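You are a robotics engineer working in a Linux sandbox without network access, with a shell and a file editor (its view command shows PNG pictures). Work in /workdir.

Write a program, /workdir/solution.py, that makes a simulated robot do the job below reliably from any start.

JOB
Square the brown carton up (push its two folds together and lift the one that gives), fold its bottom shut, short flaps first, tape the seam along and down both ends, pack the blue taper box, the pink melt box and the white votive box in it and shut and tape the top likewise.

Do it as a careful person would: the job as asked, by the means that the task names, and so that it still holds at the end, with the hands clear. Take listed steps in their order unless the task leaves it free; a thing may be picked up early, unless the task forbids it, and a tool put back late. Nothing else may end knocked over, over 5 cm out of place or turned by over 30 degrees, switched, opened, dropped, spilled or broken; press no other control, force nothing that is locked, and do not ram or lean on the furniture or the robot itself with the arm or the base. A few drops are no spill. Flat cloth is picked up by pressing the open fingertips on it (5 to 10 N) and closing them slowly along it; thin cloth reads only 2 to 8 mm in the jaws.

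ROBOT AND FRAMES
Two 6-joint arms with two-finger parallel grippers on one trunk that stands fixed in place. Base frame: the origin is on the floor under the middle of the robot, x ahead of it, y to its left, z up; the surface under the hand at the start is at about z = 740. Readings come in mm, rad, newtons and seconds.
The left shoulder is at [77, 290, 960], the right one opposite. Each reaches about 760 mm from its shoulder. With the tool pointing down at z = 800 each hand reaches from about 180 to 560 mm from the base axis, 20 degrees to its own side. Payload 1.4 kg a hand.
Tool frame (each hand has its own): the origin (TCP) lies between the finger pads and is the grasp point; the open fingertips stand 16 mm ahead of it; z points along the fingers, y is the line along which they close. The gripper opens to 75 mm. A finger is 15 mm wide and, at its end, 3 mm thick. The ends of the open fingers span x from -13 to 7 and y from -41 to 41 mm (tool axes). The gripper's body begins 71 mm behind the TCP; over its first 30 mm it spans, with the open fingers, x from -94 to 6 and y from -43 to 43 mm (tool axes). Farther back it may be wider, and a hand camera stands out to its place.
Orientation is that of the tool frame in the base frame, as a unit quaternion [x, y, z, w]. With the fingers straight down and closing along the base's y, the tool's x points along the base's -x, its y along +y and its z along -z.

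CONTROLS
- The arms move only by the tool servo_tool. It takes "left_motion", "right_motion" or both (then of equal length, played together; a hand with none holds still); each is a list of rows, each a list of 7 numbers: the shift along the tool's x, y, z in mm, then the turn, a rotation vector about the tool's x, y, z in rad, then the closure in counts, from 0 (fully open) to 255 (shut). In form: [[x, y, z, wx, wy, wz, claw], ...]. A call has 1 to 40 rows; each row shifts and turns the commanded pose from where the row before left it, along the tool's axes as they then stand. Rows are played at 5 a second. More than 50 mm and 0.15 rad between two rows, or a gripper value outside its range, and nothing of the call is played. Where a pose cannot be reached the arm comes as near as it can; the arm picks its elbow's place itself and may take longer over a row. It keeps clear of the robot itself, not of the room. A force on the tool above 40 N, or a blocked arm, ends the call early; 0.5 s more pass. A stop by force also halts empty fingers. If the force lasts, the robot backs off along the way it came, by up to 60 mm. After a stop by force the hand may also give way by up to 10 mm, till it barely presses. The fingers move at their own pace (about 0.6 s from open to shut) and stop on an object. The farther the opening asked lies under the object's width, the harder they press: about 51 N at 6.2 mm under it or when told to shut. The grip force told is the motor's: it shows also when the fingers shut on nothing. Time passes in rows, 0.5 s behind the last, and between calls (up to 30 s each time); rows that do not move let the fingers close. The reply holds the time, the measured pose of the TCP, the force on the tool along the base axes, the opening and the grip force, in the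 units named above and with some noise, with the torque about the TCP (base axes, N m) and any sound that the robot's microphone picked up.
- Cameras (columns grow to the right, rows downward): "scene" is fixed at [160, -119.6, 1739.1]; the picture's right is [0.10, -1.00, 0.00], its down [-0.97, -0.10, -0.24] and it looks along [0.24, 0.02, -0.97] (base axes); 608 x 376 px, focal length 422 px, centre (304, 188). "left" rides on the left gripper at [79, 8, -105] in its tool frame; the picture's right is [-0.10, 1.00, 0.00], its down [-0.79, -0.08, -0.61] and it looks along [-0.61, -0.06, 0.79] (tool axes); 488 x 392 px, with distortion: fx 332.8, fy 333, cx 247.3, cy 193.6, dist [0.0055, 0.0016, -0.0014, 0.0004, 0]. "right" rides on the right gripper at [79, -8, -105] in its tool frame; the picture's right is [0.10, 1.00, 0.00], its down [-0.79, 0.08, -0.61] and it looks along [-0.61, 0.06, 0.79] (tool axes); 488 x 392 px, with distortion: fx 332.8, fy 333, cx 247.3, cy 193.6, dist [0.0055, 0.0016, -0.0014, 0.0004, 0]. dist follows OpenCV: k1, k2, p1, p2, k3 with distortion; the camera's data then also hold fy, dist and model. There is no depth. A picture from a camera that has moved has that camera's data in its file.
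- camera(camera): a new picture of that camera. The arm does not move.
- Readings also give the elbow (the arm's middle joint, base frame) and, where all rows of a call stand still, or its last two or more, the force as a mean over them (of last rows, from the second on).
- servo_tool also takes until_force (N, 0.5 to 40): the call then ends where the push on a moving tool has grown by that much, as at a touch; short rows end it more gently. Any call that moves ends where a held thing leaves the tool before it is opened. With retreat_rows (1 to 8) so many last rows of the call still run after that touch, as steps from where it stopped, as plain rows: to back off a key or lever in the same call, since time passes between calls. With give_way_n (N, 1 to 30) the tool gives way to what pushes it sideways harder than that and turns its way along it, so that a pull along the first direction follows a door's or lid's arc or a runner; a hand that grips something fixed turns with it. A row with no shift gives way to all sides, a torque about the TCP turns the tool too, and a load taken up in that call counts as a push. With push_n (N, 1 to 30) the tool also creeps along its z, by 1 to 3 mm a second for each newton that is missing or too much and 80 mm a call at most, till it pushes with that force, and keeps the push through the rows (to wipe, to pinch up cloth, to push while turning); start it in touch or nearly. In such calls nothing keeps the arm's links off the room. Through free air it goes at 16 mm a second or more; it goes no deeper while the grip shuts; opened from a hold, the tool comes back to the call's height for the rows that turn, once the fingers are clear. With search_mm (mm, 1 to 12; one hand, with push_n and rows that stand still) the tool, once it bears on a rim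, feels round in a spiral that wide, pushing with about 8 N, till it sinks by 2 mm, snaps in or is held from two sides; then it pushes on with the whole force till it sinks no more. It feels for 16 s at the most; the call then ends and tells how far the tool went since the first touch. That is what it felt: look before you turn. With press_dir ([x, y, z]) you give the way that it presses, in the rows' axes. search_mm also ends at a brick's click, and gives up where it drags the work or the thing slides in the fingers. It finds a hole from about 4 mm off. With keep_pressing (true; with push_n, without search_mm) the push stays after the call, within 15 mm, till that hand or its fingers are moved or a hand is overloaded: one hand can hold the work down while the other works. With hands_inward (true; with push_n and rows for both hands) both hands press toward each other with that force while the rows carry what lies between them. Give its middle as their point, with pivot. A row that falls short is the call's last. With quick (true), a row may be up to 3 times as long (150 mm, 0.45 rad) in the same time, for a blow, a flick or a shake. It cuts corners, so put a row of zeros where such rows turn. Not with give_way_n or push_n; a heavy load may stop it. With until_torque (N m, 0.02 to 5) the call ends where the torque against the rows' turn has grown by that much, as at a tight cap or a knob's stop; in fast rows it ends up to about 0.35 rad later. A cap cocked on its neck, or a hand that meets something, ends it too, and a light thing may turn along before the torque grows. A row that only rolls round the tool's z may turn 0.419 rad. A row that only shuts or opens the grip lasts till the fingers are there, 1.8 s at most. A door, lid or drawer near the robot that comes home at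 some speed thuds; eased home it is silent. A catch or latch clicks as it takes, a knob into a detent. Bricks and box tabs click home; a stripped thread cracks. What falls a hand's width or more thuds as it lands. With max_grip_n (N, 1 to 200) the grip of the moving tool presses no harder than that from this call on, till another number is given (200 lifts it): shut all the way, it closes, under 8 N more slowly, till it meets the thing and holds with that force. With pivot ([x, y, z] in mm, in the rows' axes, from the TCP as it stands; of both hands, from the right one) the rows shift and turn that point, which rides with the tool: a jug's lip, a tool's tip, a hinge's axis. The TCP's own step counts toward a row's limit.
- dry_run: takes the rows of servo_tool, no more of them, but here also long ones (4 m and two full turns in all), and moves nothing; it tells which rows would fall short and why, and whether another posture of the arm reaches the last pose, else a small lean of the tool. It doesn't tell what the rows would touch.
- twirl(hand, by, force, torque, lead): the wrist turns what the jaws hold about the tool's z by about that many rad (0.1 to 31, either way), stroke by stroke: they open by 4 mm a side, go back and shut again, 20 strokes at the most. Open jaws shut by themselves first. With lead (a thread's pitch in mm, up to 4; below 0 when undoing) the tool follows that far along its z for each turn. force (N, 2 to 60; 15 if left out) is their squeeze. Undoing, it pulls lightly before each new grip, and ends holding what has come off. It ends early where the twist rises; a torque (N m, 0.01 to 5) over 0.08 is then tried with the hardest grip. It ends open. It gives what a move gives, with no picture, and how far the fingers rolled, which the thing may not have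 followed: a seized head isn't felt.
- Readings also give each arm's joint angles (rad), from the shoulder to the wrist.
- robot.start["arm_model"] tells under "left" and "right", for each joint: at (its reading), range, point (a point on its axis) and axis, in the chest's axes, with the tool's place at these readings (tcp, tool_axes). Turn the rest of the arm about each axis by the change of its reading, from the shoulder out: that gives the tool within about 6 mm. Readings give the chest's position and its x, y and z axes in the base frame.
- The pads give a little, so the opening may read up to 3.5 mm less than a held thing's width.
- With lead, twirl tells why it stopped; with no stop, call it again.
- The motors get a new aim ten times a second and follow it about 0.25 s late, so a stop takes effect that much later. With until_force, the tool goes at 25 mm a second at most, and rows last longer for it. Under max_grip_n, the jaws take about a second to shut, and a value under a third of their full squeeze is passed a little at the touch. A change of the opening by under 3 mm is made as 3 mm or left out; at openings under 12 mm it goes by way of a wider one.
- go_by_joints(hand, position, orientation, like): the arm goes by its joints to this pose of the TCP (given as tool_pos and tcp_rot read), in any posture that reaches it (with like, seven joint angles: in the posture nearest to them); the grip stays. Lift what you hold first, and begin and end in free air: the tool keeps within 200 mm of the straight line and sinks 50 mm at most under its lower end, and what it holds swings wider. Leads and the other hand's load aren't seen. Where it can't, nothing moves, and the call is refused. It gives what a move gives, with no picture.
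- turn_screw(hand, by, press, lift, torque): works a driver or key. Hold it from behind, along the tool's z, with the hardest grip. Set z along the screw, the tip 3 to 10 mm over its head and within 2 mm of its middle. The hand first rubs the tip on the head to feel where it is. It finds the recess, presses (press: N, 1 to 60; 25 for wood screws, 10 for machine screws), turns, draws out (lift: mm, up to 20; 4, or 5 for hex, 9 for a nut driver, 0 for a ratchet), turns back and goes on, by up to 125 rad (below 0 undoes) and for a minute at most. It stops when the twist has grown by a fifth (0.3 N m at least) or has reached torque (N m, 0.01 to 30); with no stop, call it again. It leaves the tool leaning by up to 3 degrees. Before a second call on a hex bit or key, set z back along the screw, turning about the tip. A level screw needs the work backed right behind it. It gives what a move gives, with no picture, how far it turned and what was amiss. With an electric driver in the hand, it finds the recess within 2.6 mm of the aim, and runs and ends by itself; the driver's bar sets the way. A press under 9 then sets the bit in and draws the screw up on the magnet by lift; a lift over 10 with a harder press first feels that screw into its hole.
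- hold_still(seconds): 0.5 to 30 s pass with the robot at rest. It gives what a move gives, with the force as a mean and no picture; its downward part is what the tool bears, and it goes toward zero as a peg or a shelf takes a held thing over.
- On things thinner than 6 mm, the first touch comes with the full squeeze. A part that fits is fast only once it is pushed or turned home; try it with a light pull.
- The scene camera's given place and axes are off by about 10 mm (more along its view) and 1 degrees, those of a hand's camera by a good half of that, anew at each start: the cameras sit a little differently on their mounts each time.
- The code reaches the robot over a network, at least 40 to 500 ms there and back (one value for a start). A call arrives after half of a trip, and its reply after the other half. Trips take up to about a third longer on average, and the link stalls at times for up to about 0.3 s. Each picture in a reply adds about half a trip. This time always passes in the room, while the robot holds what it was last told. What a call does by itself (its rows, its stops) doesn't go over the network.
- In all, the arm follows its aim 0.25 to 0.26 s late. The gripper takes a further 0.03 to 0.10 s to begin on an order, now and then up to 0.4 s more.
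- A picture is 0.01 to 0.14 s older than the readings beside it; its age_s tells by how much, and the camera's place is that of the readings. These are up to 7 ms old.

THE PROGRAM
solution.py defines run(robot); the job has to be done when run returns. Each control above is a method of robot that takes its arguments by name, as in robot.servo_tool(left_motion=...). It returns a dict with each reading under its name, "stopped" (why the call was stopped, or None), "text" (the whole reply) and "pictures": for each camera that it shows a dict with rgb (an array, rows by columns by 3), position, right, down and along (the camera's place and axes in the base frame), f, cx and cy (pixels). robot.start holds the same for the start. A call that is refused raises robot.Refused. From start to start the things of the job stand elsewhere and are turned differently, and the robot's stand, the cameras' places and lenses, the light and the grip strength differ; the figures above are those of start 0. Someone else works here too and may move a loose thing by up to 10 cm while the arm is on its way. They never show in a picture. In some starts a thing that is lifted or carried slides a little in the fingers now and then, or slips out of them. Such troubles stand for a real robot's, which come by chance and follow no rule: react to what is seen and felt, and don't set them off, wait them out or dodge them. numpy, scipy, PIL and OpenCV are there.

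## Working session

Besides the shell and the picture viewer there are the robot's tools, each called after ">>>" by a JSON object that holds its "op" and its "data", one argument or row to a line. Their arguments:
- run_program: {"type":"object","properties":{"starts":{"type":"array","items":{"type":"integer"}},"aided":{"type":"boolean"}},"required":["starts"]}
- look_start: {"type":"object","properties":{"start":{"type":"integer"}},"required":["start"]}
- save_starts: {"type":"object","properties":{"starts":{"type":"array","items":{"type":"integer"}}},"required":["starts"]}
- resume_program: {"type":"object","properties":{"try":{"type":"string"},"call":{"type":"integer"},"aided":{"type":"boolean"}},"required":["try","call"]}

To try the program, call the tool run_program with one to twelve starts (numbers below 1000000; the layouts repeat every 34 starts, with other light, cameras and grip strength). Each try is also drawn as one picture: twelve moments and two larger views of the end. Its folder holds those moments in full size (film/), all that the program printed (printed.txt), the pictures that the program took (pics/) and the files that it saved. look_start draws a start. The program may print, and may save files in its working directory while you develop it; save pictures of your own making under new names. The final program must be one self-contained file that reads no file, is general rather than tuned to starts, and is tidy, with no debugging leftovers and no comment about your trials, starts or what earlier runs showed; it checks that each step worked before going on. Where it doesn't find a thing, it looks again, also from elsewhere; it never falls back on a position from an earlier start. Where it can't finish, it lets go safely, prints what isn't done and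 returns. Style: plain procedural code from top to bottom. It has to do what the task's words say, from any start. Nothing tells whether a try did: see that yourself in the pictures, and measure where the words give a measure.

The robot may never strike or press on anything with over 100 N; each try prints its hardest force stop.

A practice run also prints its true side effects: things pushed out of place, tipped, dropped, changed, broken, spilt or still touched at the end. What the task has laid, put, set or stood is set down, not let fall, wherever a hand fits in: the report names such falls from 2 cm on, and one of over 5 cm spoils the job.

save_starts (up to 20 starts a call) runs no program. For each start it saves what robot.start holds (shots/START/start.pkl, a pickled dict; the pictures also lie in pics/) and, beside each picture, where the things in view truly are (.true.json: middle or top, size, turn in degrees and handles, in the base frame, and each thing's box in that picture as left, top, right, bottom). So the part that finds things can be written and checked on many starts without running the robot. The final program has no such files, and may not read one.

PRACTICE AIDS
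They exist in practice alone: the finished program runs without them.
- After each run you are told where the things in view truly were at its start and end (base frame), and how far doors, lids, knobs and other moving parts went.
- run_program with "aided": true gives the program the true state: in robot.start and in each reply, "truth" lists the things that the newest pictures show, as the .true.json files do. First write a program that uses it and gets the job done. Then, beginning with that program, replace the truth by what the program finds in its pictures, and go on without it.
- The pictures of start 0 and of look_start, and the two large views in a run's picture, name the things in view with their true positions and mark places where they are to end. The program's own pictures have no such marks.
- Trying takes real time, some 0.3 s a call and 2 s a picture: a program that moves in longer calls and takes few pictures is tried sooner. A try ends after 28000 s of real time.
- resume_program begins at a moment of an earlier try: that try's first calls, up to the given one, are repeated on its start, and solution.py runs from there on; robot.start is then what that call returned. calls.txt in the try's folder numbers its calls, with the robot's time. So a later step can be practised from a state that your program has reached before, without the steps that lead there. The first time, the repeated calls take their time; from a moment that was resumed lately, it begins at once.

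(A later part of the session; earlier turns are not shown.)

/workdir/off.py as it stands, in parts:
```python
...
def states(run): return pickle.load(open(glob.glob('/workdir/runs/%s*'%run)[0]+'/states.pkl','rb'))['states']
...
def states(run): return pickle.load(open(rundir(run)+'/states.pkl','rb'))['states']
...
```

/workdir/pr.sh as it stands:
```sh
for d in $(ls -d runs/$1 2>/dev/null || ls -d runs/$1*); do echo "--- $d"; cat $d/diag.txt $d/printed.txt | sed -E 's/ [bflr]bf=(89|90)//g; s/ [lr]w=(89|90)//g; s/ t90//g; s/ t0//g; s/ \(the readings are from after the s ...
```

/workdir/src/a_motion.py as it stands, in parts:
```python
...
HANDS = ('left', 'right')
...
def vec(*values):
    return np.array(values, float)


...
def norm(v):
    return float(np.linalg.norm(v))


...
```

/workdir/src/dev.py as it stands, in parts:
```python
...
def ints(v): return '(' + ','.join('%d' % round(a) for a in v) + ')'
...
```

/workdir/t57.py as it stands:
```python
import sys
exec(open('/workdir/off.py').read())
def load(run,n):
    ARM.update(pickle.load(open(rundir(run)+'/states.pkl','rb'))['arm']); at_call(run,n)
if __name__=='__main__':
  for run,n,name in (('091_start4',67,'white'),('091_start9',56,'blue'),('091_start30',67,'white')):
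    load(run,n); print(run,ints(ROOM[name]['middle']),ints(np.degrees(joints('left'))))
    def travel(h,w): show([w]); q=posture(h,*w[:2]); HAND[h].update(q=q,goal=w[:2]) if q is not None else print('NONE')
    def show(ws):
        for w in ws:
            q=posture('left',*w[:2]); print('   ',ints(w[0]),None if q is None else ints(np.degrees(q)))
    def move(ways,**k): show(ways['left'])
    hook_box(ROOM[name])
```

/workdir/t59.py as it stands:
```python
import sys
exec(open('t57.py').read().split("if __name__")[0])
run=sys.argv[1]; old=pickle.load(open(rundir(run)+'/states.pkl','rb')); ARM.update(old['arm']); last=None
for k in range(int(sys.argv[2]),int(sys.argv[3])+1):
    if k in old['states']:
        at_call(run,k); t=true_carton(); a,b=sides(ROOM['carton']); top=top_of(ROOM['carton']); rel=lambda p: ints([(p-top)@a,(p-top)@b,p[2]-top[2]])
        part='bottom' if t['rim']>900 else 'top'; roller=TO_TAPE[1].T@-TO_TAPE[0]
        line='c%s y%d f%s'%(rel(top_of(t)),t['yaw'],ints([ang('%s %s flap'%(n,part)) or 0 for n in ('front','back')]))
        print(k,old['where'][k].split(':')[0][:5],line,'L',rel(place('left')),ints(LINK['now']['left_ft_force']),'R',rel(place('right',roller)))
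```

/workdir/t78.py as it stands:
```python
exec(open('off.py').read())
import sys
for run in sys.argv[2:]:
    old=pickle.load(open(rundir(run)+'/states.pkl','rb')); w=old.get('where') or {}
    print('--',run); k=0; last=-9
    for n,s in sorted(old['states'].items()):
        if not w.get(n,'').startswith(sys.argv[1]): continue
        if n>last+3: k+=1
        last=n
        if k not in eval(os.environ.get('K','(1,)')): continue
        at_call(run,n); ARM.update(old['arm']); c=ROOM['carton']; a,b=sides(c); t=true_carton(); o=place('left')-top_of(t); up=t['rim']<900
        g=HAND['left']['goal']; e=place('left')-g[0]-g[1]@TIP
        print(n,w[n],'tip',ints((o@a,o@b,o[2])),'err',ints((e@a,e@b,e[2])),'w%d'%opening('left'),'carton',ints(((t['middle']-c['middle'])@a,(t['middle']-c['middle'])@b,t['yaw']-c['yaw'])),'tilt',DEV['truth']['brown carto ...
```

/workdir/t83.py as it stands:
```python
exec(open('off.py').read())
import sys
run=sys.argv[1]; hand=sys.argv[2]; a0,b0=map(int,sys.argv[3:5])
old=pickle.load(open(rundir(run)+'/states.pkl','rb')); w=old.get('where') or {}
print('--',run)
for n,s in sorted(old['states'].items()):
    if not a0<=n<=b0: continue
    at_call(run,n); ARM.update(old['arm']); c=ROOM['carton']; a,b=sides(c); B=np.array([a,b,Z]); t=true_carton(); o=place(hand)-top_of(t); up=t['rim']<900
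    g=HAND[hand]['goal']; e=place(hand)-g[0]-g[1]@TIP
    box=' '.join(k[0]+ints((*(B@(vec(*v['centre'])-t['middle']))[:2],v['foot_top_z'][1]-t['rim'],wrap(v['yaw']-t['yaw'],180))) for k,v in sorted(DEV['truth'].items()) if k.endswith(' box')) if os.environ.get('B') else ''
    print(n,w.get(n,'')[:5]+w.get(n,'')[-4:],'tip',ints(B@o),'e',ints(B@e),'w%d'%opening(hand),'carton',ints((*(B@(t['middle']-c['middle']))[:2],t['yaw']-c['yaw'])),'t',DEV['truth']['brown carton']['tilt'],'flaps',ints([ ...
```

```bash
cd /workdir && python t83.py 097_start86 left 200 220 | grep splay | sed -E 's/ t 90//' | cut -c1-130; python t83.py 097_start86 right 200 230 | grep splay | tail -3 | sed -E 's/ t 90//' | cut -c1-130;  G='standing|==|!!' sh pr.sh 097_start86 | cut -c1-110; G='heard' sh pr.sh 097_start86 | grep -v '^---' | sed -E 's/ +#([0-9]+) tape_seam:1([0-9]+) heard: /\1@\2=/; s/, /+/g' | paste -sd' '; K='(1,2)' python t78.py hold_shut 097_start86 | cut -c1-120
```

```text
200 splay1200 tip (5,-73,102) e (-8,3,1) w55 carton (-1,-5,0) flaps (93,92,0,-7) F (5,2,-1) z (-54,-22,-81) 
201 splay1201 tip (13,-76,33) e (-1,-1,-1) w55 carton (-1,-5,0) flaps (93,92,0,-7) F (9,3,-4) z (-41,-17,-90) 
203 splay1203 tip (6,-74,38) e (-10,3,12) w2 carton (-3,-5,0) t 91 flaps (90,92,7,-7) F (-6,-3,1) z (-49,-11,-86) 
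209 splay1200 tip (784,-13,105) e (0,1,-4) w39 carton (0,-2,0) flaps (90,91,1,-7) F (4,-2,2) z (30,-15,-94) 
210 splay1201 tip (784,-13,105) e (0,1,-4) w39 carton (0,-2,0) flaps (90,91,1,-7) F (4,-2,2) z (30,-15,-94) 
212 splay1203 tip (784,-19,105) e (0,2,-5) w39 carton (-1,5,0) t 88 flaps (90,91,1,-6) F (3,-2,2) z (30,-15,-94) 
209 splay1200 tip (32,79,94) e (0,2,-2) w56 carton (0,-2,0) flaps (90,91,1,-7) F (0,1,1) z (1,-9,-100) 
210 splay1201 tip (30,81,29) e (-2,1,-3) w56 carton (0,-2,0) flaps (90,91,1,-7) F (1,-1,2) z (0,1,-100) 
212 splay1203 tip (31,73,32) e (-2,-1,1) w2 carton (-1,5,0) t 88 flaps (90,91,1,-6) F (-1,5,-3) z (0,-7,-100) 
--- runs/097_start86
#199 s standing  (425,-98,117,-3,916) err(-5,-1,0,1) true(93,92,0,-7) fit(60,95)
#207 s standing  (421,-98,118,-3,916) err(-2,-1,0,0) true(90,91,1,-7) fit(64,98)
#216 s standing  (412,-103,117,-3,916) err(-2,-1,1,0) true(90,91,1,-6) fit(63,98)
#225 s standing  (455,-90,142,-3,916) err(-1,-2,0,0) true(90,91,1,-4) fit(70,99)
 #236 594s == 12 flatten that flap [17:07] root(493,-47,866) y143 bbf=-7 fbf=34 lw=87 rbf=91 rw=87
#238 s standing  (444,-106,143,-3,916) err(0,-1,0,0) true(90,91,34,-7) fit(79,99)
 #248 628s == 13 fold the near long bottom flap [17:08] root(496,-39,866) y143 bbf=-7 fbf=46 lw=87 rbf=91 rw=8
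#250 s standing  (447,-98,143,-2,916) err(-2,-1,0,0) true(90,92,47,-7) fit(77,99)
 #263 662s == 14 tape the bottom [17:09] root(506,-27,866) y142 bbf=44 fbf=46 lw=87 rbf=91 rw=87
#279 s standing  (456,-85,142,-3,916) err(0,0,0,0) true(90,92,47,44) fit(68,96)
#291 s standing  (456,-85,142,-3,916) err(0,1,0,0) true(90,92,90,90) fit(37,83)
#337 s standing  tape100 (453,-84,142,-2,916) err(2,-2,1,0) true(90,92,90,90) fit(56,99)
#339 s standing  tape100 (453,-84,142,-2,916) err(2,-2,1,0) true(90,92,90,90) fit(56,99)
#349 s standing  tape23 (453,-85,142,-2,916) err(2,-1,1,0) true(90,92,90,90) fit(40,83)
#396 s standing  tape100 (463,-86,147,-2,916) err(1,0,0,0) true(90,91,90,90) fit(55,98)
 #397 952s == 15 end [17:19] root(508,-23,866) y147
296@435=rip 297@438=rip 298@438=rip 299@444=rip 303@449=rip 304@449=rip    #307 steady:1398 heard: rip 310@452=rip 311@452=rip 312@452=rip+rip 313@452=rip 314@452=rip 322@462=rip 323@462=rip 324@463=rip 325@463=snap 355@435=rip 356@438=rip 357@438=rip 358@444=rip 362@449=rip 369@452=rip 370@452=rip 371@452=rip+rip 372@452=rip 373@452=rip 374@457=rip 381@462=rip 382@462=rip 383@463=rip 384@463=snap
-- 097_start86
284 hold_shut:1255 tip (53,6,99) err (-2,6,0) w75 carton (0,0,0) tilt 90 flaps (90,92,47,44) F (7,-2,-3) (46,27,65,54,92
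285 hold_shut:1256 tip (56,1,50) err (1,1,-4) w75 carton (0,0,0) tilt 90 flaps (90,92,47,44) F (-5,2,2) (45,25,77,44,92,
286 hold_shut:1259 tip (56,-1,36) err (1,-1,-1) w75 carton (0,0,0) tilt 90 flaps (90,92,54,51) F (-5,2,3) (45,25,80,41,9
287 hold_shut:1259 tip (57,0,25) err (2,0,-3) w63 carton (0,0,0) tilt 90 flaps (90,92,68,64) F (-4,1,7) (45,25,83,38,92,
288 hold_shut:1259 tip (58,-1,13) err (3,-1,-5) w45 carton (0,0,0) tilt 90 flaps (90,92,81,80) F (-3,1,9) (45,25,85,36,9
289 hold_shut:1259 tip (59,-1,2) err (4,-1,-6) w39 carton (0,0,0) tilt 90 flaps (90,92,90,90) F (1,-1,15) (45,26,87,35,9
290 hold_shut:1259 tip (59,-1,2) err (4,-1,-2) w39 carton (0,0,0) tilt 90 flaps (90,92,90,90) F (-1,0,17) (45,26,87,34,9
344 hold_shut:1255 tip (50,4,100) err (-3,4,1) w40 carton (3,0,-1) tilt 90 flaps (90,92,90,90) F (4,-1,-1) (46,27,64,55,
345 hold_shut:1256 tip (54,-2,7) err (0,-2,-7) w40 carton (1,0,-1) tilt 90 flaps (90,92,90,90) F (1,0,1) (45,26,86,34,93
346 hold_shut:1259 tip (55,0,5) err (2,1,2) w39 carton (1,0,-1) tilt 90 flaps (90,92,90,90) F (-4,1,7) (45,26,87,34,93,9
347 hold_shut:1259 tip (55,-2,2) err (2,-2,-1) w39 carton (2,1,-1) tilt 90 flaps (90,92,90,90) F (1,-1,16) (45,26,88,33,
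348 hold_shut:1259 tip (56,-1,2) err (3,-1,-2) w39 carton (2,1,-1) tilt 90 flaps (90,92,90,90) F (1,0,16) (45,26,88,33,9
```

```bash
cd /workdir && python t59.py 097_start86 352 388 | awk '{print $1,$3,$4,$7,$10}' | paste -sd'|' | cut -c1-2000;  python t59.py 097_start86 318 329 | awk '{print $1,$3,$4,$7,$10}' | paste -sd'|' | cut -c1-2000
```

```text
352 c(1,0,0) y142 (58,0,2) (-129,0,-54)|353 c(1,0,0) y142 (58,0,2) (-126,1,-56)|354 c(1,0,0) y142 (58,0,2) (-125,3,-54)|355 c(1,0,0) y142 (58,0,2) (-124,2,-53)|356 c(1,0,0) y142 (58,0,2) (-123,-2,-33)|357 c(1,0,0) y142 (58,0,2) (-121,-3,-1)|358 c(1,0,0) y142 (58,0,2) (-42,1,7)|359 c(1,0,0) y142 (58,0,2) (-46,-1,23)|360 c(1,0,0) y142 (58,0,2) (-41,6,9)|361 c(1,0,0) y142 (58,0,2) (-40,2,9)|362 c(1,0,0) y142 (58,0,2) (-40,-1,8)|363 c(1,0,0) y142 (58,0,2) (-47,-1,6)|364 c(1,0,0) y142 (58,0,2) (-41,-3,7)|365 c(2,-2,0) y142 (65,0,29) (-40,-3,7)|366 c(2,-2,0) y142 (45,-61,6) (-41,-3,7)|367 c(2,-2,0) y142 (45,-61,3) (-41,-3,7)|368 c(1,-1,0) y142 (46,-61,0) (-40,-3,7)|369 c(1,-1,0) y142 (46,-61,0) (-25,1,7)|370 c(2,-1,0) y142 (46,-61,0) (-1,2,9)|371 c(2,-1,0) y142 (46,-61,0) (31,4,10)|372 c(2,-1,0) y142 (46,-60,0) (53,4,11)|373 c(2,-1,0) y142 (46,-60,0) (66,4,12)|374 c(2,-1,0) y142 (46,-60,0) (77,3,12)|375 c(2,-1,0) y142 (46,-60,0) (86,0,12)|376 c(2,-1,0) y142 (46,-60,0) (94,1,12)|377 c(2,-1,0) y142 (46,-60,0) (89,3,15)|378 c(2,-1,0) y142 (46,-60,0) (130,3,-9)|379 c(1,-1,0) y143 (45,-60,0) (109,7,-11)|380 c(1,-1,0) y143 (45,-60,0) (107,1,-11)|381 c(-8,-5,0) y146 (41,-61,0) (95,1,-11)|382 c(-8,-5,0) y146 (41,-61,0) (96,1,-31)|383 c(-8,-5,0) y146 (41,-61,0) (96,3,-58)|384 c(-9,-5,0) y147 (41,-61,0) (96,-1,-55)|385 c(-9,-5,0) y147 (41,-61,0) (122,-3,-49)|386 c(-9,-5,0) y147 (41,-61,0) (129,2,51)|387 c(-9,-5,0) y147 (41,-61,0) (152,1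,153)|388 c(-6,-5,0) y147 (39,-60,54) (152,2,153)
318 c(0,0,0) y142 (46,-58,0) (88,5,16)|319 c(0,0,0) y142 (46,-58,0) (130,2,-10)|320 c(0,0,0) y142 (46,-58,0) (109,5,-10)|321 c(0,0,0) y142 (45,-58,0) (107,2,-9)|322 c(0,0,0) y142 (45,-58,0) (105,-4,-12)|323 c(0,0,0) y142 (45,-58,0) (107,2,-33)|324 c(0,0,0) y142 (45,-58,0) (107,1,-53)|325 c(0,0,0) y142 (45,-58,0) (107,-1,-52)|326 c(0,0,0) y142 (45,-58,0) (127,4,-53)|327 c(0,0,0) y142 (45,-58,0) (128,3,53)|328 c(0,0,0) y142 (46,-58,0) (153,3,152)|329 c(0,0,0) y142 (43,-53,56) (153,4,152)
```

```bash
cd /workdir && cat > t88.py <<'E'
exec(open('off.py').read())
import sys
for d in sorted(sum([glob.glob('runs/%s'%a) for a in sys.argv[1:]],[])):
    if not os.path.exists(d+'/states.pkl'): continue
    old=pickle.load(open(d+'/states.pkl','rb')); w=old.get('where') or {}; out=[]; last=None
    for n,s in sorted(old['states'].items()):
        H,room,now,T=pickle.loads(s)
        tips=[vec(*now[h+'_tool_pos']) for h in HANDS]
        if last:
            for k,v in T.items():
                if k in last[0] and (k=='brown carton' or not k.startswith('brown')) and 'centre' in v:
                    a,b=vec(*v['centre']),vec(*last[0][k]['centre'])
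                    if norm(a-b)>15 and w.get(n,'').split(':')[0] in ('park','shoot','get_bearings','take_box','take_gun','shift_gun','seek','mark','anchor','drag_flat','pin_lower_layer') and all(H[h]['load'] is None and last[2][h]['load'] is None for h in HANDS) and min(norm(t-x) for t in tips+last[1] for x in (a,b))>130 : out.append('%d:%s %s %s'%(n,w.get(n,'')[:10],k[:8],ints(a-b)))
        last=T,tips,H
    print(d[5:],'; '.join(out)[:300])
E
python t88.py '090*' '091*' '094*' '095*' | awk 'NF>1'; for r in 095; do G='!!' sh pr.sh $r | grep -vE 'tape the|crease|short top' | cut -c1-150 | head -50; done
```

```text
090_start0 150:park:479 brown ca (21,13,0)
090_start20 181:park:479 plant bo (0,450,0); 183:drag_flat: plant bo (0,-450,0); 218:park:479 plant bo (0,450,0); 225:pin_lower_ brown ca (29,9,0); 243:drag_flat: plant bo (0,-450,0); 295:park:479 brown ca (9,16,0); 295:park:479 plant bo (0,449,0); 302:pin_lower_ brown ca (20,9,0); 314:park:479 plant bo (0,-448
090_start23 79:take_box:1 plant bo (0,450,0); 91:take_box:1 plant bo (0,450,0); 100:take_box:1 plant bo (0,-450,0); 160:park:479 brown ca (26,15,0)
090_start27 120:park:479 plant bo (0,450,0); 149:park:479 brown ca (24,16,0)
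090_start7 126:park:479 brown ca (16,16,0); 126:park:479 plant bo (0,450,0); 404:park:479 brown ca (15,16,0); 416:park:479 brown ca (9,25,0)
090_start8 124:park:479 brown ca (23,12,0)
091_start1 115:park:481 brown ca (12,84,0); 272:anchor:260 brown ca (-15,7,1); 276:park:481 brown ca (33,-83,-36)
091_start11 152:park:481 brown ca (26,12,0); 196:park:481 brown ca (-567,-701,74); 198:seek:877 brown ca (504,563,-34); 202:park:481 brown ca (-60,-15,-124)
091_start13 56:take_box:1 plant bo (0,-450,0)
091_start16 121:park:481 brown ca (27,15,0); 197:park:481 brown ca (9,-22,-20)
091_start2 124:park:481 plant bo (0,450,0); 124:park:481 brown ca (15,13,0)
091_start26 125:park:481 brown ca (28,16,0); 197:anchor:260 brown ca (-1,-16,2); 252:anchor:260 brown ca (-19,5,0); 256:park:481 brown ca (29,-44,-26)
091_start5 67:take_box:1 plant bo (0,-450,0); 113:park:481 brown ca (11,16,0)
094_start71 56:take_box:1 plant bo (0,-450,0); 117:park:485 plant bo (0,450,0); 122:pin_lower_ plant bo (0,-450,0); 136:park:485 plant bo (0,450,0); 215:anchor:262 brown ca (-17,5,1)
094_start77 8:get_bearin plant bo (0,-450,0)
094_start78 117:park:485 brown ca (13,8,0); 396:shoot:492 plant bo (0,450,0); 412:take_box:1 plant bo (0,-450,0)
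094_start79 143:park:485 brown ca (27,13,0)
094_start80 145:park:485 brown ca (12,13,0)
094_start81 125:park:485 brown ca (19,13,0)
094_start83 125:park:485 brown ca (15,9,0)
094_start86 65:take_box:1 plant bo (0,-450,0); 126:park:485 plant bo (0,450,0); 139:shoot:492 brown ca (64,2,124)
094_start87 121:park:485 brown ca (23,15,0)
094_start88 141:park:485 brown ca (21,12,0); 141:park:485 plant bo (0,450,0)
095_start14 154:park:496 plant bo (0,450,0); 154:park:496 brown ca (25,14,0)
095_start16 148:park:496 brown ca (30,16,0)
095_start17 387:take_box:1 plant bo (0,450,0); 419:take_box:1 plant bo (0,-450,0)
095_start2 140:park:496 plant bo (0,450,0); 140:park:496 brown ca (20,14,0)
095_start21 267:park:496 brown ca (26,13,0)
095_start24 122:park:496 brown ca (29,16,0); 401:take_box:1 plant bo (0,450,0); 418:take_box:1 plant bo (0,-450,0)
095_start30 123:park:496 plant bo (0,450,0); 123:park:496 brown ca (34,17,0)
095_start32 127:park:496 brown ca (14,14,0); 378:shoot:503 plant bo (0,450,0); 379:take_box:1 plant bo (0,-450,0)
095_start6 510:shoot:503 plant bo (0,450,0); 511:take_box:1 plant bo (0,-450,0)
095_start86 56:take_box:1 plant bo (0,-450,0); 117:park:496 plant bo (0,450,0); 130:shoot:503 brown ca (69,-5,124); 328:shoot:503 brown ca (53,21,0)
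095_start88 100:shoot:503 brown ca (-47,-60,0); 155:park:496 brown ca (10,16,0); 155:park:496 plant bo (0,450,0); 410:take_box:1 plant bo (0,450,0); 412:take_box:1 plant bo (0,-450,0)
--- runs/095_start14
!! #72 put a box aside: the left hand was held up with its load put_aside:1514 lay_box:1291 travel:470
!! #103 put a box aside: stopped in row 7 (left hand): the held thing left the tool; the comman put_aside:1514 take_box:1283
--- runs/095_start16
!! #64 put a box aside: the left hand was held up with its load put_aside:1514 lay_box:1291 travel:470
!! #97 put a box aside: stopped in row 7 (left hand): the held thing left the tool; the comman put_aside:1514 take_box:1283
--- runs/095_start17
!! #125 square the carton up: the carton did not stay open open_carton:1534
!! #631 put the tape gun back: a pose is out of reach shift_gun:1570 travel:466 route:443
!! #634 put the tape gun back: a pose is out of reach shift_gun:1570 travel:466 route:443
!! #637 put the tape gun back: a pose is out of reach shift_gun:1570 travel:466 route:443
--- runs/095_start2
--- runs/095_start21
!! #127 square the carton up: the fingertip missed the lower flap open_carton:1533 square_up:997 pin_lower_layer:979
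!! #158 square the carton up: the fingertip missed the lower flap open_carton:1533 square_up:997 pin_lower_layer:979
!! #189 square the carton up: the fingertip missed the lower flap open_carton:1533 square_up:997 pin_lower_layer:979
!! #220 square the carton up: the fingertip missed the lower flap open_carton:1533 square_up:997 pin_lower_layer:979
--- runs/095_start24
--- runs/095_start28
!! #125 square the carton up: the carton did not stay open open_carton:1534
!! #154 square the carton up: the carton did not stay open open_carton:1534
!! #183 square the carton up: the carton did not stay open open_carton:1534
!! #212 square the carton up: the carton did not stay open open_carton:1534
!! #241 square the carton up: the carton did not stay open open_carton:1534
!! #270 square the carton up: the carton did not stay open open_carton:1534
!! #299 square the carton up: the carton did not stay open open_carton:1534
!! #328 square the carton up: the carton did not stay open open_carton:1534
!! #357 square the carton up: the carton did not stay open open_carton:1534
!! #386 square the carton up: the carton did not stay open open_carton:1534
--- runs/095_start30
--- runs/095_start32
--- runs/095_start6
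!! #133 square the carton up: the carton did not stay open open_carton:1534
!! #152 square the carton up: the carton did not stay open open_carton:1534
!! #170 square the carton up: the carton did not stay open open_carton:1534
!! #188 square the carton up: the carton did not stay open open_carton:1534
!! #206 square the carton up: the carton did not stay open open_carton:1534
!! #224 square the carton up: the carton did not stay open open_carton:1534
!! #242 square the carton up: the carton did not stay open open_carton:1534
--- runs/095_start86
--- runs/095_start88
!! #63 put a box aside: stopped in row 6 (left hand): the held thing left the tool; the comman put_aside:1514 lay_box:1292
```

```bash
cd /workdir && ls src && wc -l src/*.py && cat src/d_job.py
```

```text
a_motion.py
b_vision.py
b_vision2.py
b_vision3.py
c_steps.py
d_job.py
dev.py
dev2.py
  510 src/a_motion.py
  224 src/b_vision.py
  110 src/b_vision2.py
   78 src/b_vision3.py
  545 src/c_steps.py
  332 src/d_job.py
  108 src/dev.py
   96 src/dev2.py
 2003 total


# ---------------------------------------------------------------- looking

FLAPS = 'near end', 'far end', 'near side', 'far side'


def seek_flat():
    return seek('carton', find_flat, 'right', ((420, -150), (500, -300), (500, 0)))


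def seek_lying():
    flat = ROOM['flat']
    ROOM['flat'] = flat = seek('carton', partial(find_lying, flat=flat), 'right', [flat['middle']])
    ROOM['blocks'] = [(flat['middle'] + Y * 75, Y, (140, 130), TABLE + 160)] if flat['open'] > 50 else []
    return flat


def expect(**changes):
    """Notes how the standing carton ought to be by now, and keeps the arms' ways clear of it."""
    ROOM['carton'] = carton = dict(ROOM.get('carton', {}), **changes)
    ROOM['blocks'] = [(carton['middle'], heading(carton['yaw']), (118, 88), height_of(carton) + 2)]
    return carton


def expect_bent(name, angle):
    expect(bends=[angle if flap == name else bend for flap, bend in zip(FLAPS, ROOM['carton']['bends'])])


def seek_standing():
    carton = ROOM['carton']
    return expect(**seek('carton', partial(find_standing, carton=carton), 'right', [carton['middle']]))


def seek_box(name):
    spots = (ROOM.get(name, dict(middle=(400, 150)))['middle'], (380, 380), (600, 100), (400, -100))
    return seek(name + ' box', partial(find_box, name=name), 'left', spots)


def seek_gun():
    spots = (ROOM.get('gun', dict(middle=(450, -450)))['middle'], (450, -200), (400, -650))
    ROOM['gun'] = seek('tape gun', find_gun, 'right', spots)
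    return ROOM['gun']


def station(x, y, inset=112):
    """A place for the standing carton, far enough from the table's edge."""
    return vec(max(x, ROOM['front'] + inset), y, TABLE)


def bring(middle, yaw, near=45, aligned=12):
    """Looks at the open carton, and moves it if it does not stand about as wanted."""
    for _ in range(4):
        carton = seek_standing()
        if norm(carton['middle'] - middle) < near and abs(wrap(carton['yaw'] - yaw)) < aligned:
            return carton
        carry(carton, middle, yaw)
        expect(middle=middle, yaw=yaw)
    raise Trouble('the carton could not be moved')


# ---------------------------------------------------------------- the steps of the job

def get_bearings():
    flat = seek_flat()
    park()
    cameras = [shoot('scene')]
    for hand in HANDS:
        for q in viewpoints(hand, flat['middle'], 6):
            travel(hand, (*forward(hand, q)[:2], claw(0)))
            cameras.append(shoot(hand))
        park(hand)
    check(norm(seek_flat()['middle'] - flat['middle']) < 5, 'the carton was moved meanwhile')
    calibrate(cameras, (*flat['middle'][:2], flat['yaw'], flat['open']))


def survey():
    ROOM['flat'] = flat = seek_flat()
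    solids = lying_shape(*flat['middle'][:2], flat['yaw'], flat['open'])
    for name in SIZES:
        ROOM[name] = seek_box(name)
        solids += box_shape(name, *ROOM[name]['middle'][:2], ROOM[name]['yaw'])
    right = seek_gun()['middle'][1] + 55
    park()
    ROOM['front'], ROOM['left'] = measure_table(shoot('scene'), solids)
    ROOM['spot'] = vec(max(468, ROOM['front'] + 165), max(-135, right + 290), TABLE)
    end, ROOM['row'] = ROOM['spot'][1] + 285 + sum(size[0] + 25 for size in SIZES.values()), []
    for name in sorted(SIZES, key=lambda name: norm(ROOM[name]['middle'] - shoulder('left'))):
        middle = vec(ROOM['front'] + 66, end - SIZES[name][0] / 2, TABLE)
        end -= SIZES[name][0] + 25
        ROOM['row'].append(dict(name=name, middle=middle, yaw=90 if middle[1] < shoulder('left')[1] else 270))


def put_aside(number):
    """Lays a box in the row along the table's front edge, out of the carton's way."""
    box = ROOM['row'][number]
    lay_box(box, take_box(box['name']))


def lay_out():
    """Drags the carton, while it lies about flat, to where both hands can work on it."""
    for _ in range(5):
        flat = seek_lying()
        off, turn = flat['middle'] - ROOM['spot'], wrap(-93 - flat['yaw'])
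        if flat['open'] > 30 or (abs(off[0]) < 14 and abs(off[1]) < 25 and abs(turn) < 7):
            return flat
        yaw = flat['yaw'] + np.clip(turn, -60, 60)
        drag_flat(flat, ROOM['spot'], yaw)
        ROOM['flat'] = dict(flat, middle=ROOM['spot'], yaw=yaw)
    raise Trouble('the carton did not follow the fingers')


def open_carton():
    flat = lay_out()
    if flat['open'] < 72:
        square_up(flat)
        check(seek_lying()['open'] > 72, 'the carton did not stay open')


def stand_carton():
    stand_up(seek_lying(), station(420, -85), 125)
    expect(middle=station(420, -85), yaw=125, shear=0, give=10, rim=TABLE + DEPTH + FLAP, bends=[0, 0, 0, 0])
    seek_standing()


def fold_short(name):
    fold_flap('right', bring(station(420, -85), 125), name)
    expect_bent(name, 60)


def crease_short(name):
    crease_flap(bring(station(420, -85), 125, 60, 16), name)
    expect_bent(name, 85)
    expect(give=3)


def splay_long():
    for hand, name in zip(HANDS, ('far side', 'near side')):
        splay_flap(hand, bring(station(420, -85), 125, 60, 16), name)


def fold_long(name):
    """The carton slides across as a long flap is folded, and is set off its place by as much."""
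    offset, near, aligned = (-12, 20, 6) if name == 'far side' else (8, 22, 6)
    fold_flap('left', bring(station(445, -100) + heading(233) * offset, 143, near, aligned), name)
    expect_bent(name, 35)


def flatten_long(name):
    flatten_flap(seek_standing(), name)
    expect_bent(name, 45)


def shift_gun(goal):
    for _ in range(4):
        gun = seek_gun()
        if norm(gun['middle'] - goal['middle']) < 22 and abs(wrap(gun['yaw'] - goal['yaw'])) < 10:
            return
        grasps = [grasp for grasp in (TO_SHIFT, TO_TAPE)
                  if all(posture('right', *on_gun(at, grasp)[:2]) is not None for at in (gun, goal))]
        check(grasps, 'the tape gun is out of reach')
        above = [on_gun(gun, grasps[0], back, gap=60) for back in (150, 125, 100)]
        above = [end for end in above if posture('right', *end[:2]) is not None]
        if above:
            travel('right', above[0])
            gun = find_gun(shoot('right'), gun['middle'], 110) or gun
        take_gun(gun, grasps[0], 22)
        ROOM.setdefault('gun home', gun)
        play(dict(right=[on_gun(goal, grasps[0], up=22)]))
        lay_gun(goal, grasps[0])
    raise Trouble('the tape gun could not be shifted')


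def ready_gun():
    """Turns the tape gun so that the right hand can take it the way it needs it."""
    shift_gun(dict(middle=vec(max(425, ROOM['front'] + 90), -415, TABLE), yaw=68))


def return_gun():
    shift_gun(ROOM['gun home'])


def put_gun_down():
    travel('right', on_gun(*HAND['right']['taken'], up=70))
    lay_gun(*HAND['right']['taken'])


def tape():
    ready_gun()
    carton = seek_standing()
    taped = carton['tape'] > 0.35
    if not taped:
        expect(bends=[90, 90, 45, 45])
    take_gun(ROOM['gun'], TO_TAPE, 40)
    hold_shut(carton, taped)
    held = find_standing(shoot('scene'), dict(carton, bends=[90] * 4, give=1))
    check(not held or norm(held['middle'] - carton['middle']) < 16, 'the long flaps did not close')
    expect(bends=[90] * 4, give=1)
    whole = tape_seam(carton)
    park('left')
    put_gun_down()
    check(seek_standing()['tape'] > 0.85 and whole, 'the tape did not run in one piece')


def turn_upright():
    middle = station(425, min(-40, ROOM['left'] - 250))
    yaw = bearing((shoulder('left') + shoulder('right')) / 2 - middle) % 360
    if seek_standing()['tape'] > 0.5:
        expect(rim=TABLE + DEPTH + FLAP, bends=[90] * 4)
        align(seek_standing(), middle, yaw)
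        expect(middle=middle, yaw=yaw)
        carton = seek_standing()
        check(abs(carton['yaw'] - yaw) < 9 and abs(carton['middle'][1] - middle[1]) < 25, 'the carton could not be turned')
        expect(rim=TABLE + DEPTH + 2, bends=[0] * 4)
        turn_over(carton)
        check(seek_standing()['tape'] < 0.5, 'the carton did not roll over')


def pack(name):
    """The blue box lies lengthwise on the bottom, the others across it and away from the near end."""
    carton = bring(station(415, -20, 85), 230, 25, 8)
    along = -sides(carton)[0]
    yaw, floor = bearing(along), carton['middle'] + Z * 2 * BOARD
    if norm(ROOM[name]['middle'] - carton['middle']) < 60:
        return
    if name == 'blue':
        box = dict(name=name, middle=floor + heading(yaw + 90) * 7 + Z * 10, yaw=yaw)
        lower_box(box, take_box(name, 15, 15, 11), carton['rim'], 0 * along)
    else:
        ahead, aside, slide = dict(pink=(-44, 12, -4), white=(0, 4, -25))[name]
        box = dict(name=name, middle=floor + along * ahead + heading(yaw + 90) * aside + Z * SIZES['blue'][2], yaw=yaw + 90)
        lower_box(box, take_box(name, 30, 4, 15), carton['rim'], along * slide)


def turn_to_close():
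    if ROOM['carton']['yaw'] > 180:
        expect(yaw=ROOM['carton']['yaw'] - 180)
    bring(station(420, -85), 125)


def make_room():
    """Shoves the upper boxes along until none shows where the far flap has to swing."""
    for _ in range(3):
        carton = bring(station(420, -85), 125, 60, 16)
        shove_contents(carton)
        (along, across), camera = sides(carton), shoot('right')
        gap = along * np.arange(-95, -38, 3)[:, None, None] + across * np.arange(-60, 61, 3)[:, None]
        if np.mean(sample(camera, signs(camera, 'pink'), carton['middle'] + Z * 67 + gap) > 0.3) < 0.01:
            return


def back_off():
    """Gets both hands clear after something went wrong, and lays down what they carry."""
    for hand in HANDS:
        if HAND[hand]['load'] is not None and opening(hand) < 15:
            thing = HAND[hand]['taken'][0]
            ROOM[thing['name']] = dict(thing, middle=level(place(hand, HAND[hand]['load'][1])))
            HAND[hand].update(load=None, held=[])
    for hand in reversed(HANDS):
        if HAND[hand]['load'] is None:
            grip(hand, min(opening(hand) + 18 * (opening(hand) > 1), 75))
        behind = 60 - forward(hand, joints(hand))[2][4][0]
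        with suppress(Trouble):
            if behind > 0 and abs(place(hand)[1]) < 200:
                move({hand: [(pose(hand)[0] + X * behind + Z * 60, pose(hand)[1])]})
            if place(hand)[2] < TABLE + 260:
                lift_off(hand, 110)
    if HAND['left']['load'] is not None:
        lay_box(*HAND['left']['taken'])
    if HAND['right']['load'] is not None:
        park('left')
        put_gun_down()
    park()


def job():
    """The steps of the job, each with its name, how often it may be tried and maybe a remedy for when it has failed."""
    def closing(part, between):
        return [('fold the near short %s flap' % part, 4, partial(fold_short, 'near end'), splay_long),
                ('crease that flap', 5, partial(crease_short, 'near end')),
                *between,
                ('fold the far short %s flap' % part, 4, partial(fold_short, 'far end'), splay_long),
                ('crease that flap', 5, partial(crease_short, 'far end')),
                ('fold the far long %s flap' % part, 3, partial(fold_long, 'far side')),
                ('flatten that flap', 3, partial(flatten_long, 'far side')),
                ('fold the near long %s flap' % part, 3, partial(fold_long, 'near side')),
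                ('tape the %s' % part, 6, tape)]

    return [('calibrate the arms and cameras', 3, get_bearings),
            ('find the things', 2, survey),
            *[('put a box aside', 3, partial(put_aside, number)) for number in range(len(SIZES))],
            ('square the carton up', 10, open_carton),
            ('stand the carton up', 3, stand_carton),
            *closing('bottom', []),
            ('turn the carton over', 4, turn_upright),
            *[('pack the %s box' % name, 4, partial(pack, name)) for name in SIZES],
            ('turn the carton round', 3, turn_to_close),
            *closing('top', [('make room for the far flap', 3, make_room)]),
            ('put the tape gun back', 3, return_gun),
            ('get the hands clear', 2, park)]


def attempt(tries, step, remedy=None):
    """Does a step, backing off and beginning anew when it goes wrong. Gives the last trouble, if it never worked."""
    for number in range(tries):
        try:
            if remedy and number % 2:
                remedy()
            step()
            return None
        except (Trouble, LINK['robot'].Refused) as trouble:
            last = trouble
        for _ in range(2):
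            with suppress(Trouble, LINK['robot'].Refused):
                back_off()
                break
    return last


def run(robot):
    LINK.update(robot=robot, now=robot.start, heard='')
    load_arms(robot.start)
    to_do = job()
    for index, (name, *how) in enumerate(to_do):
        trouble = attempt(*how)
        if trouble:
            if 'gun home' in ROOM:
                attempt(2, return_gun)
            print('Could not %s: %s.' % (name, trouble))
            print('Not done: %s.' % '; '.join(name for name, *_ in to_do[index:]))
            return
    print('The carton is packed and taped shut.')
```

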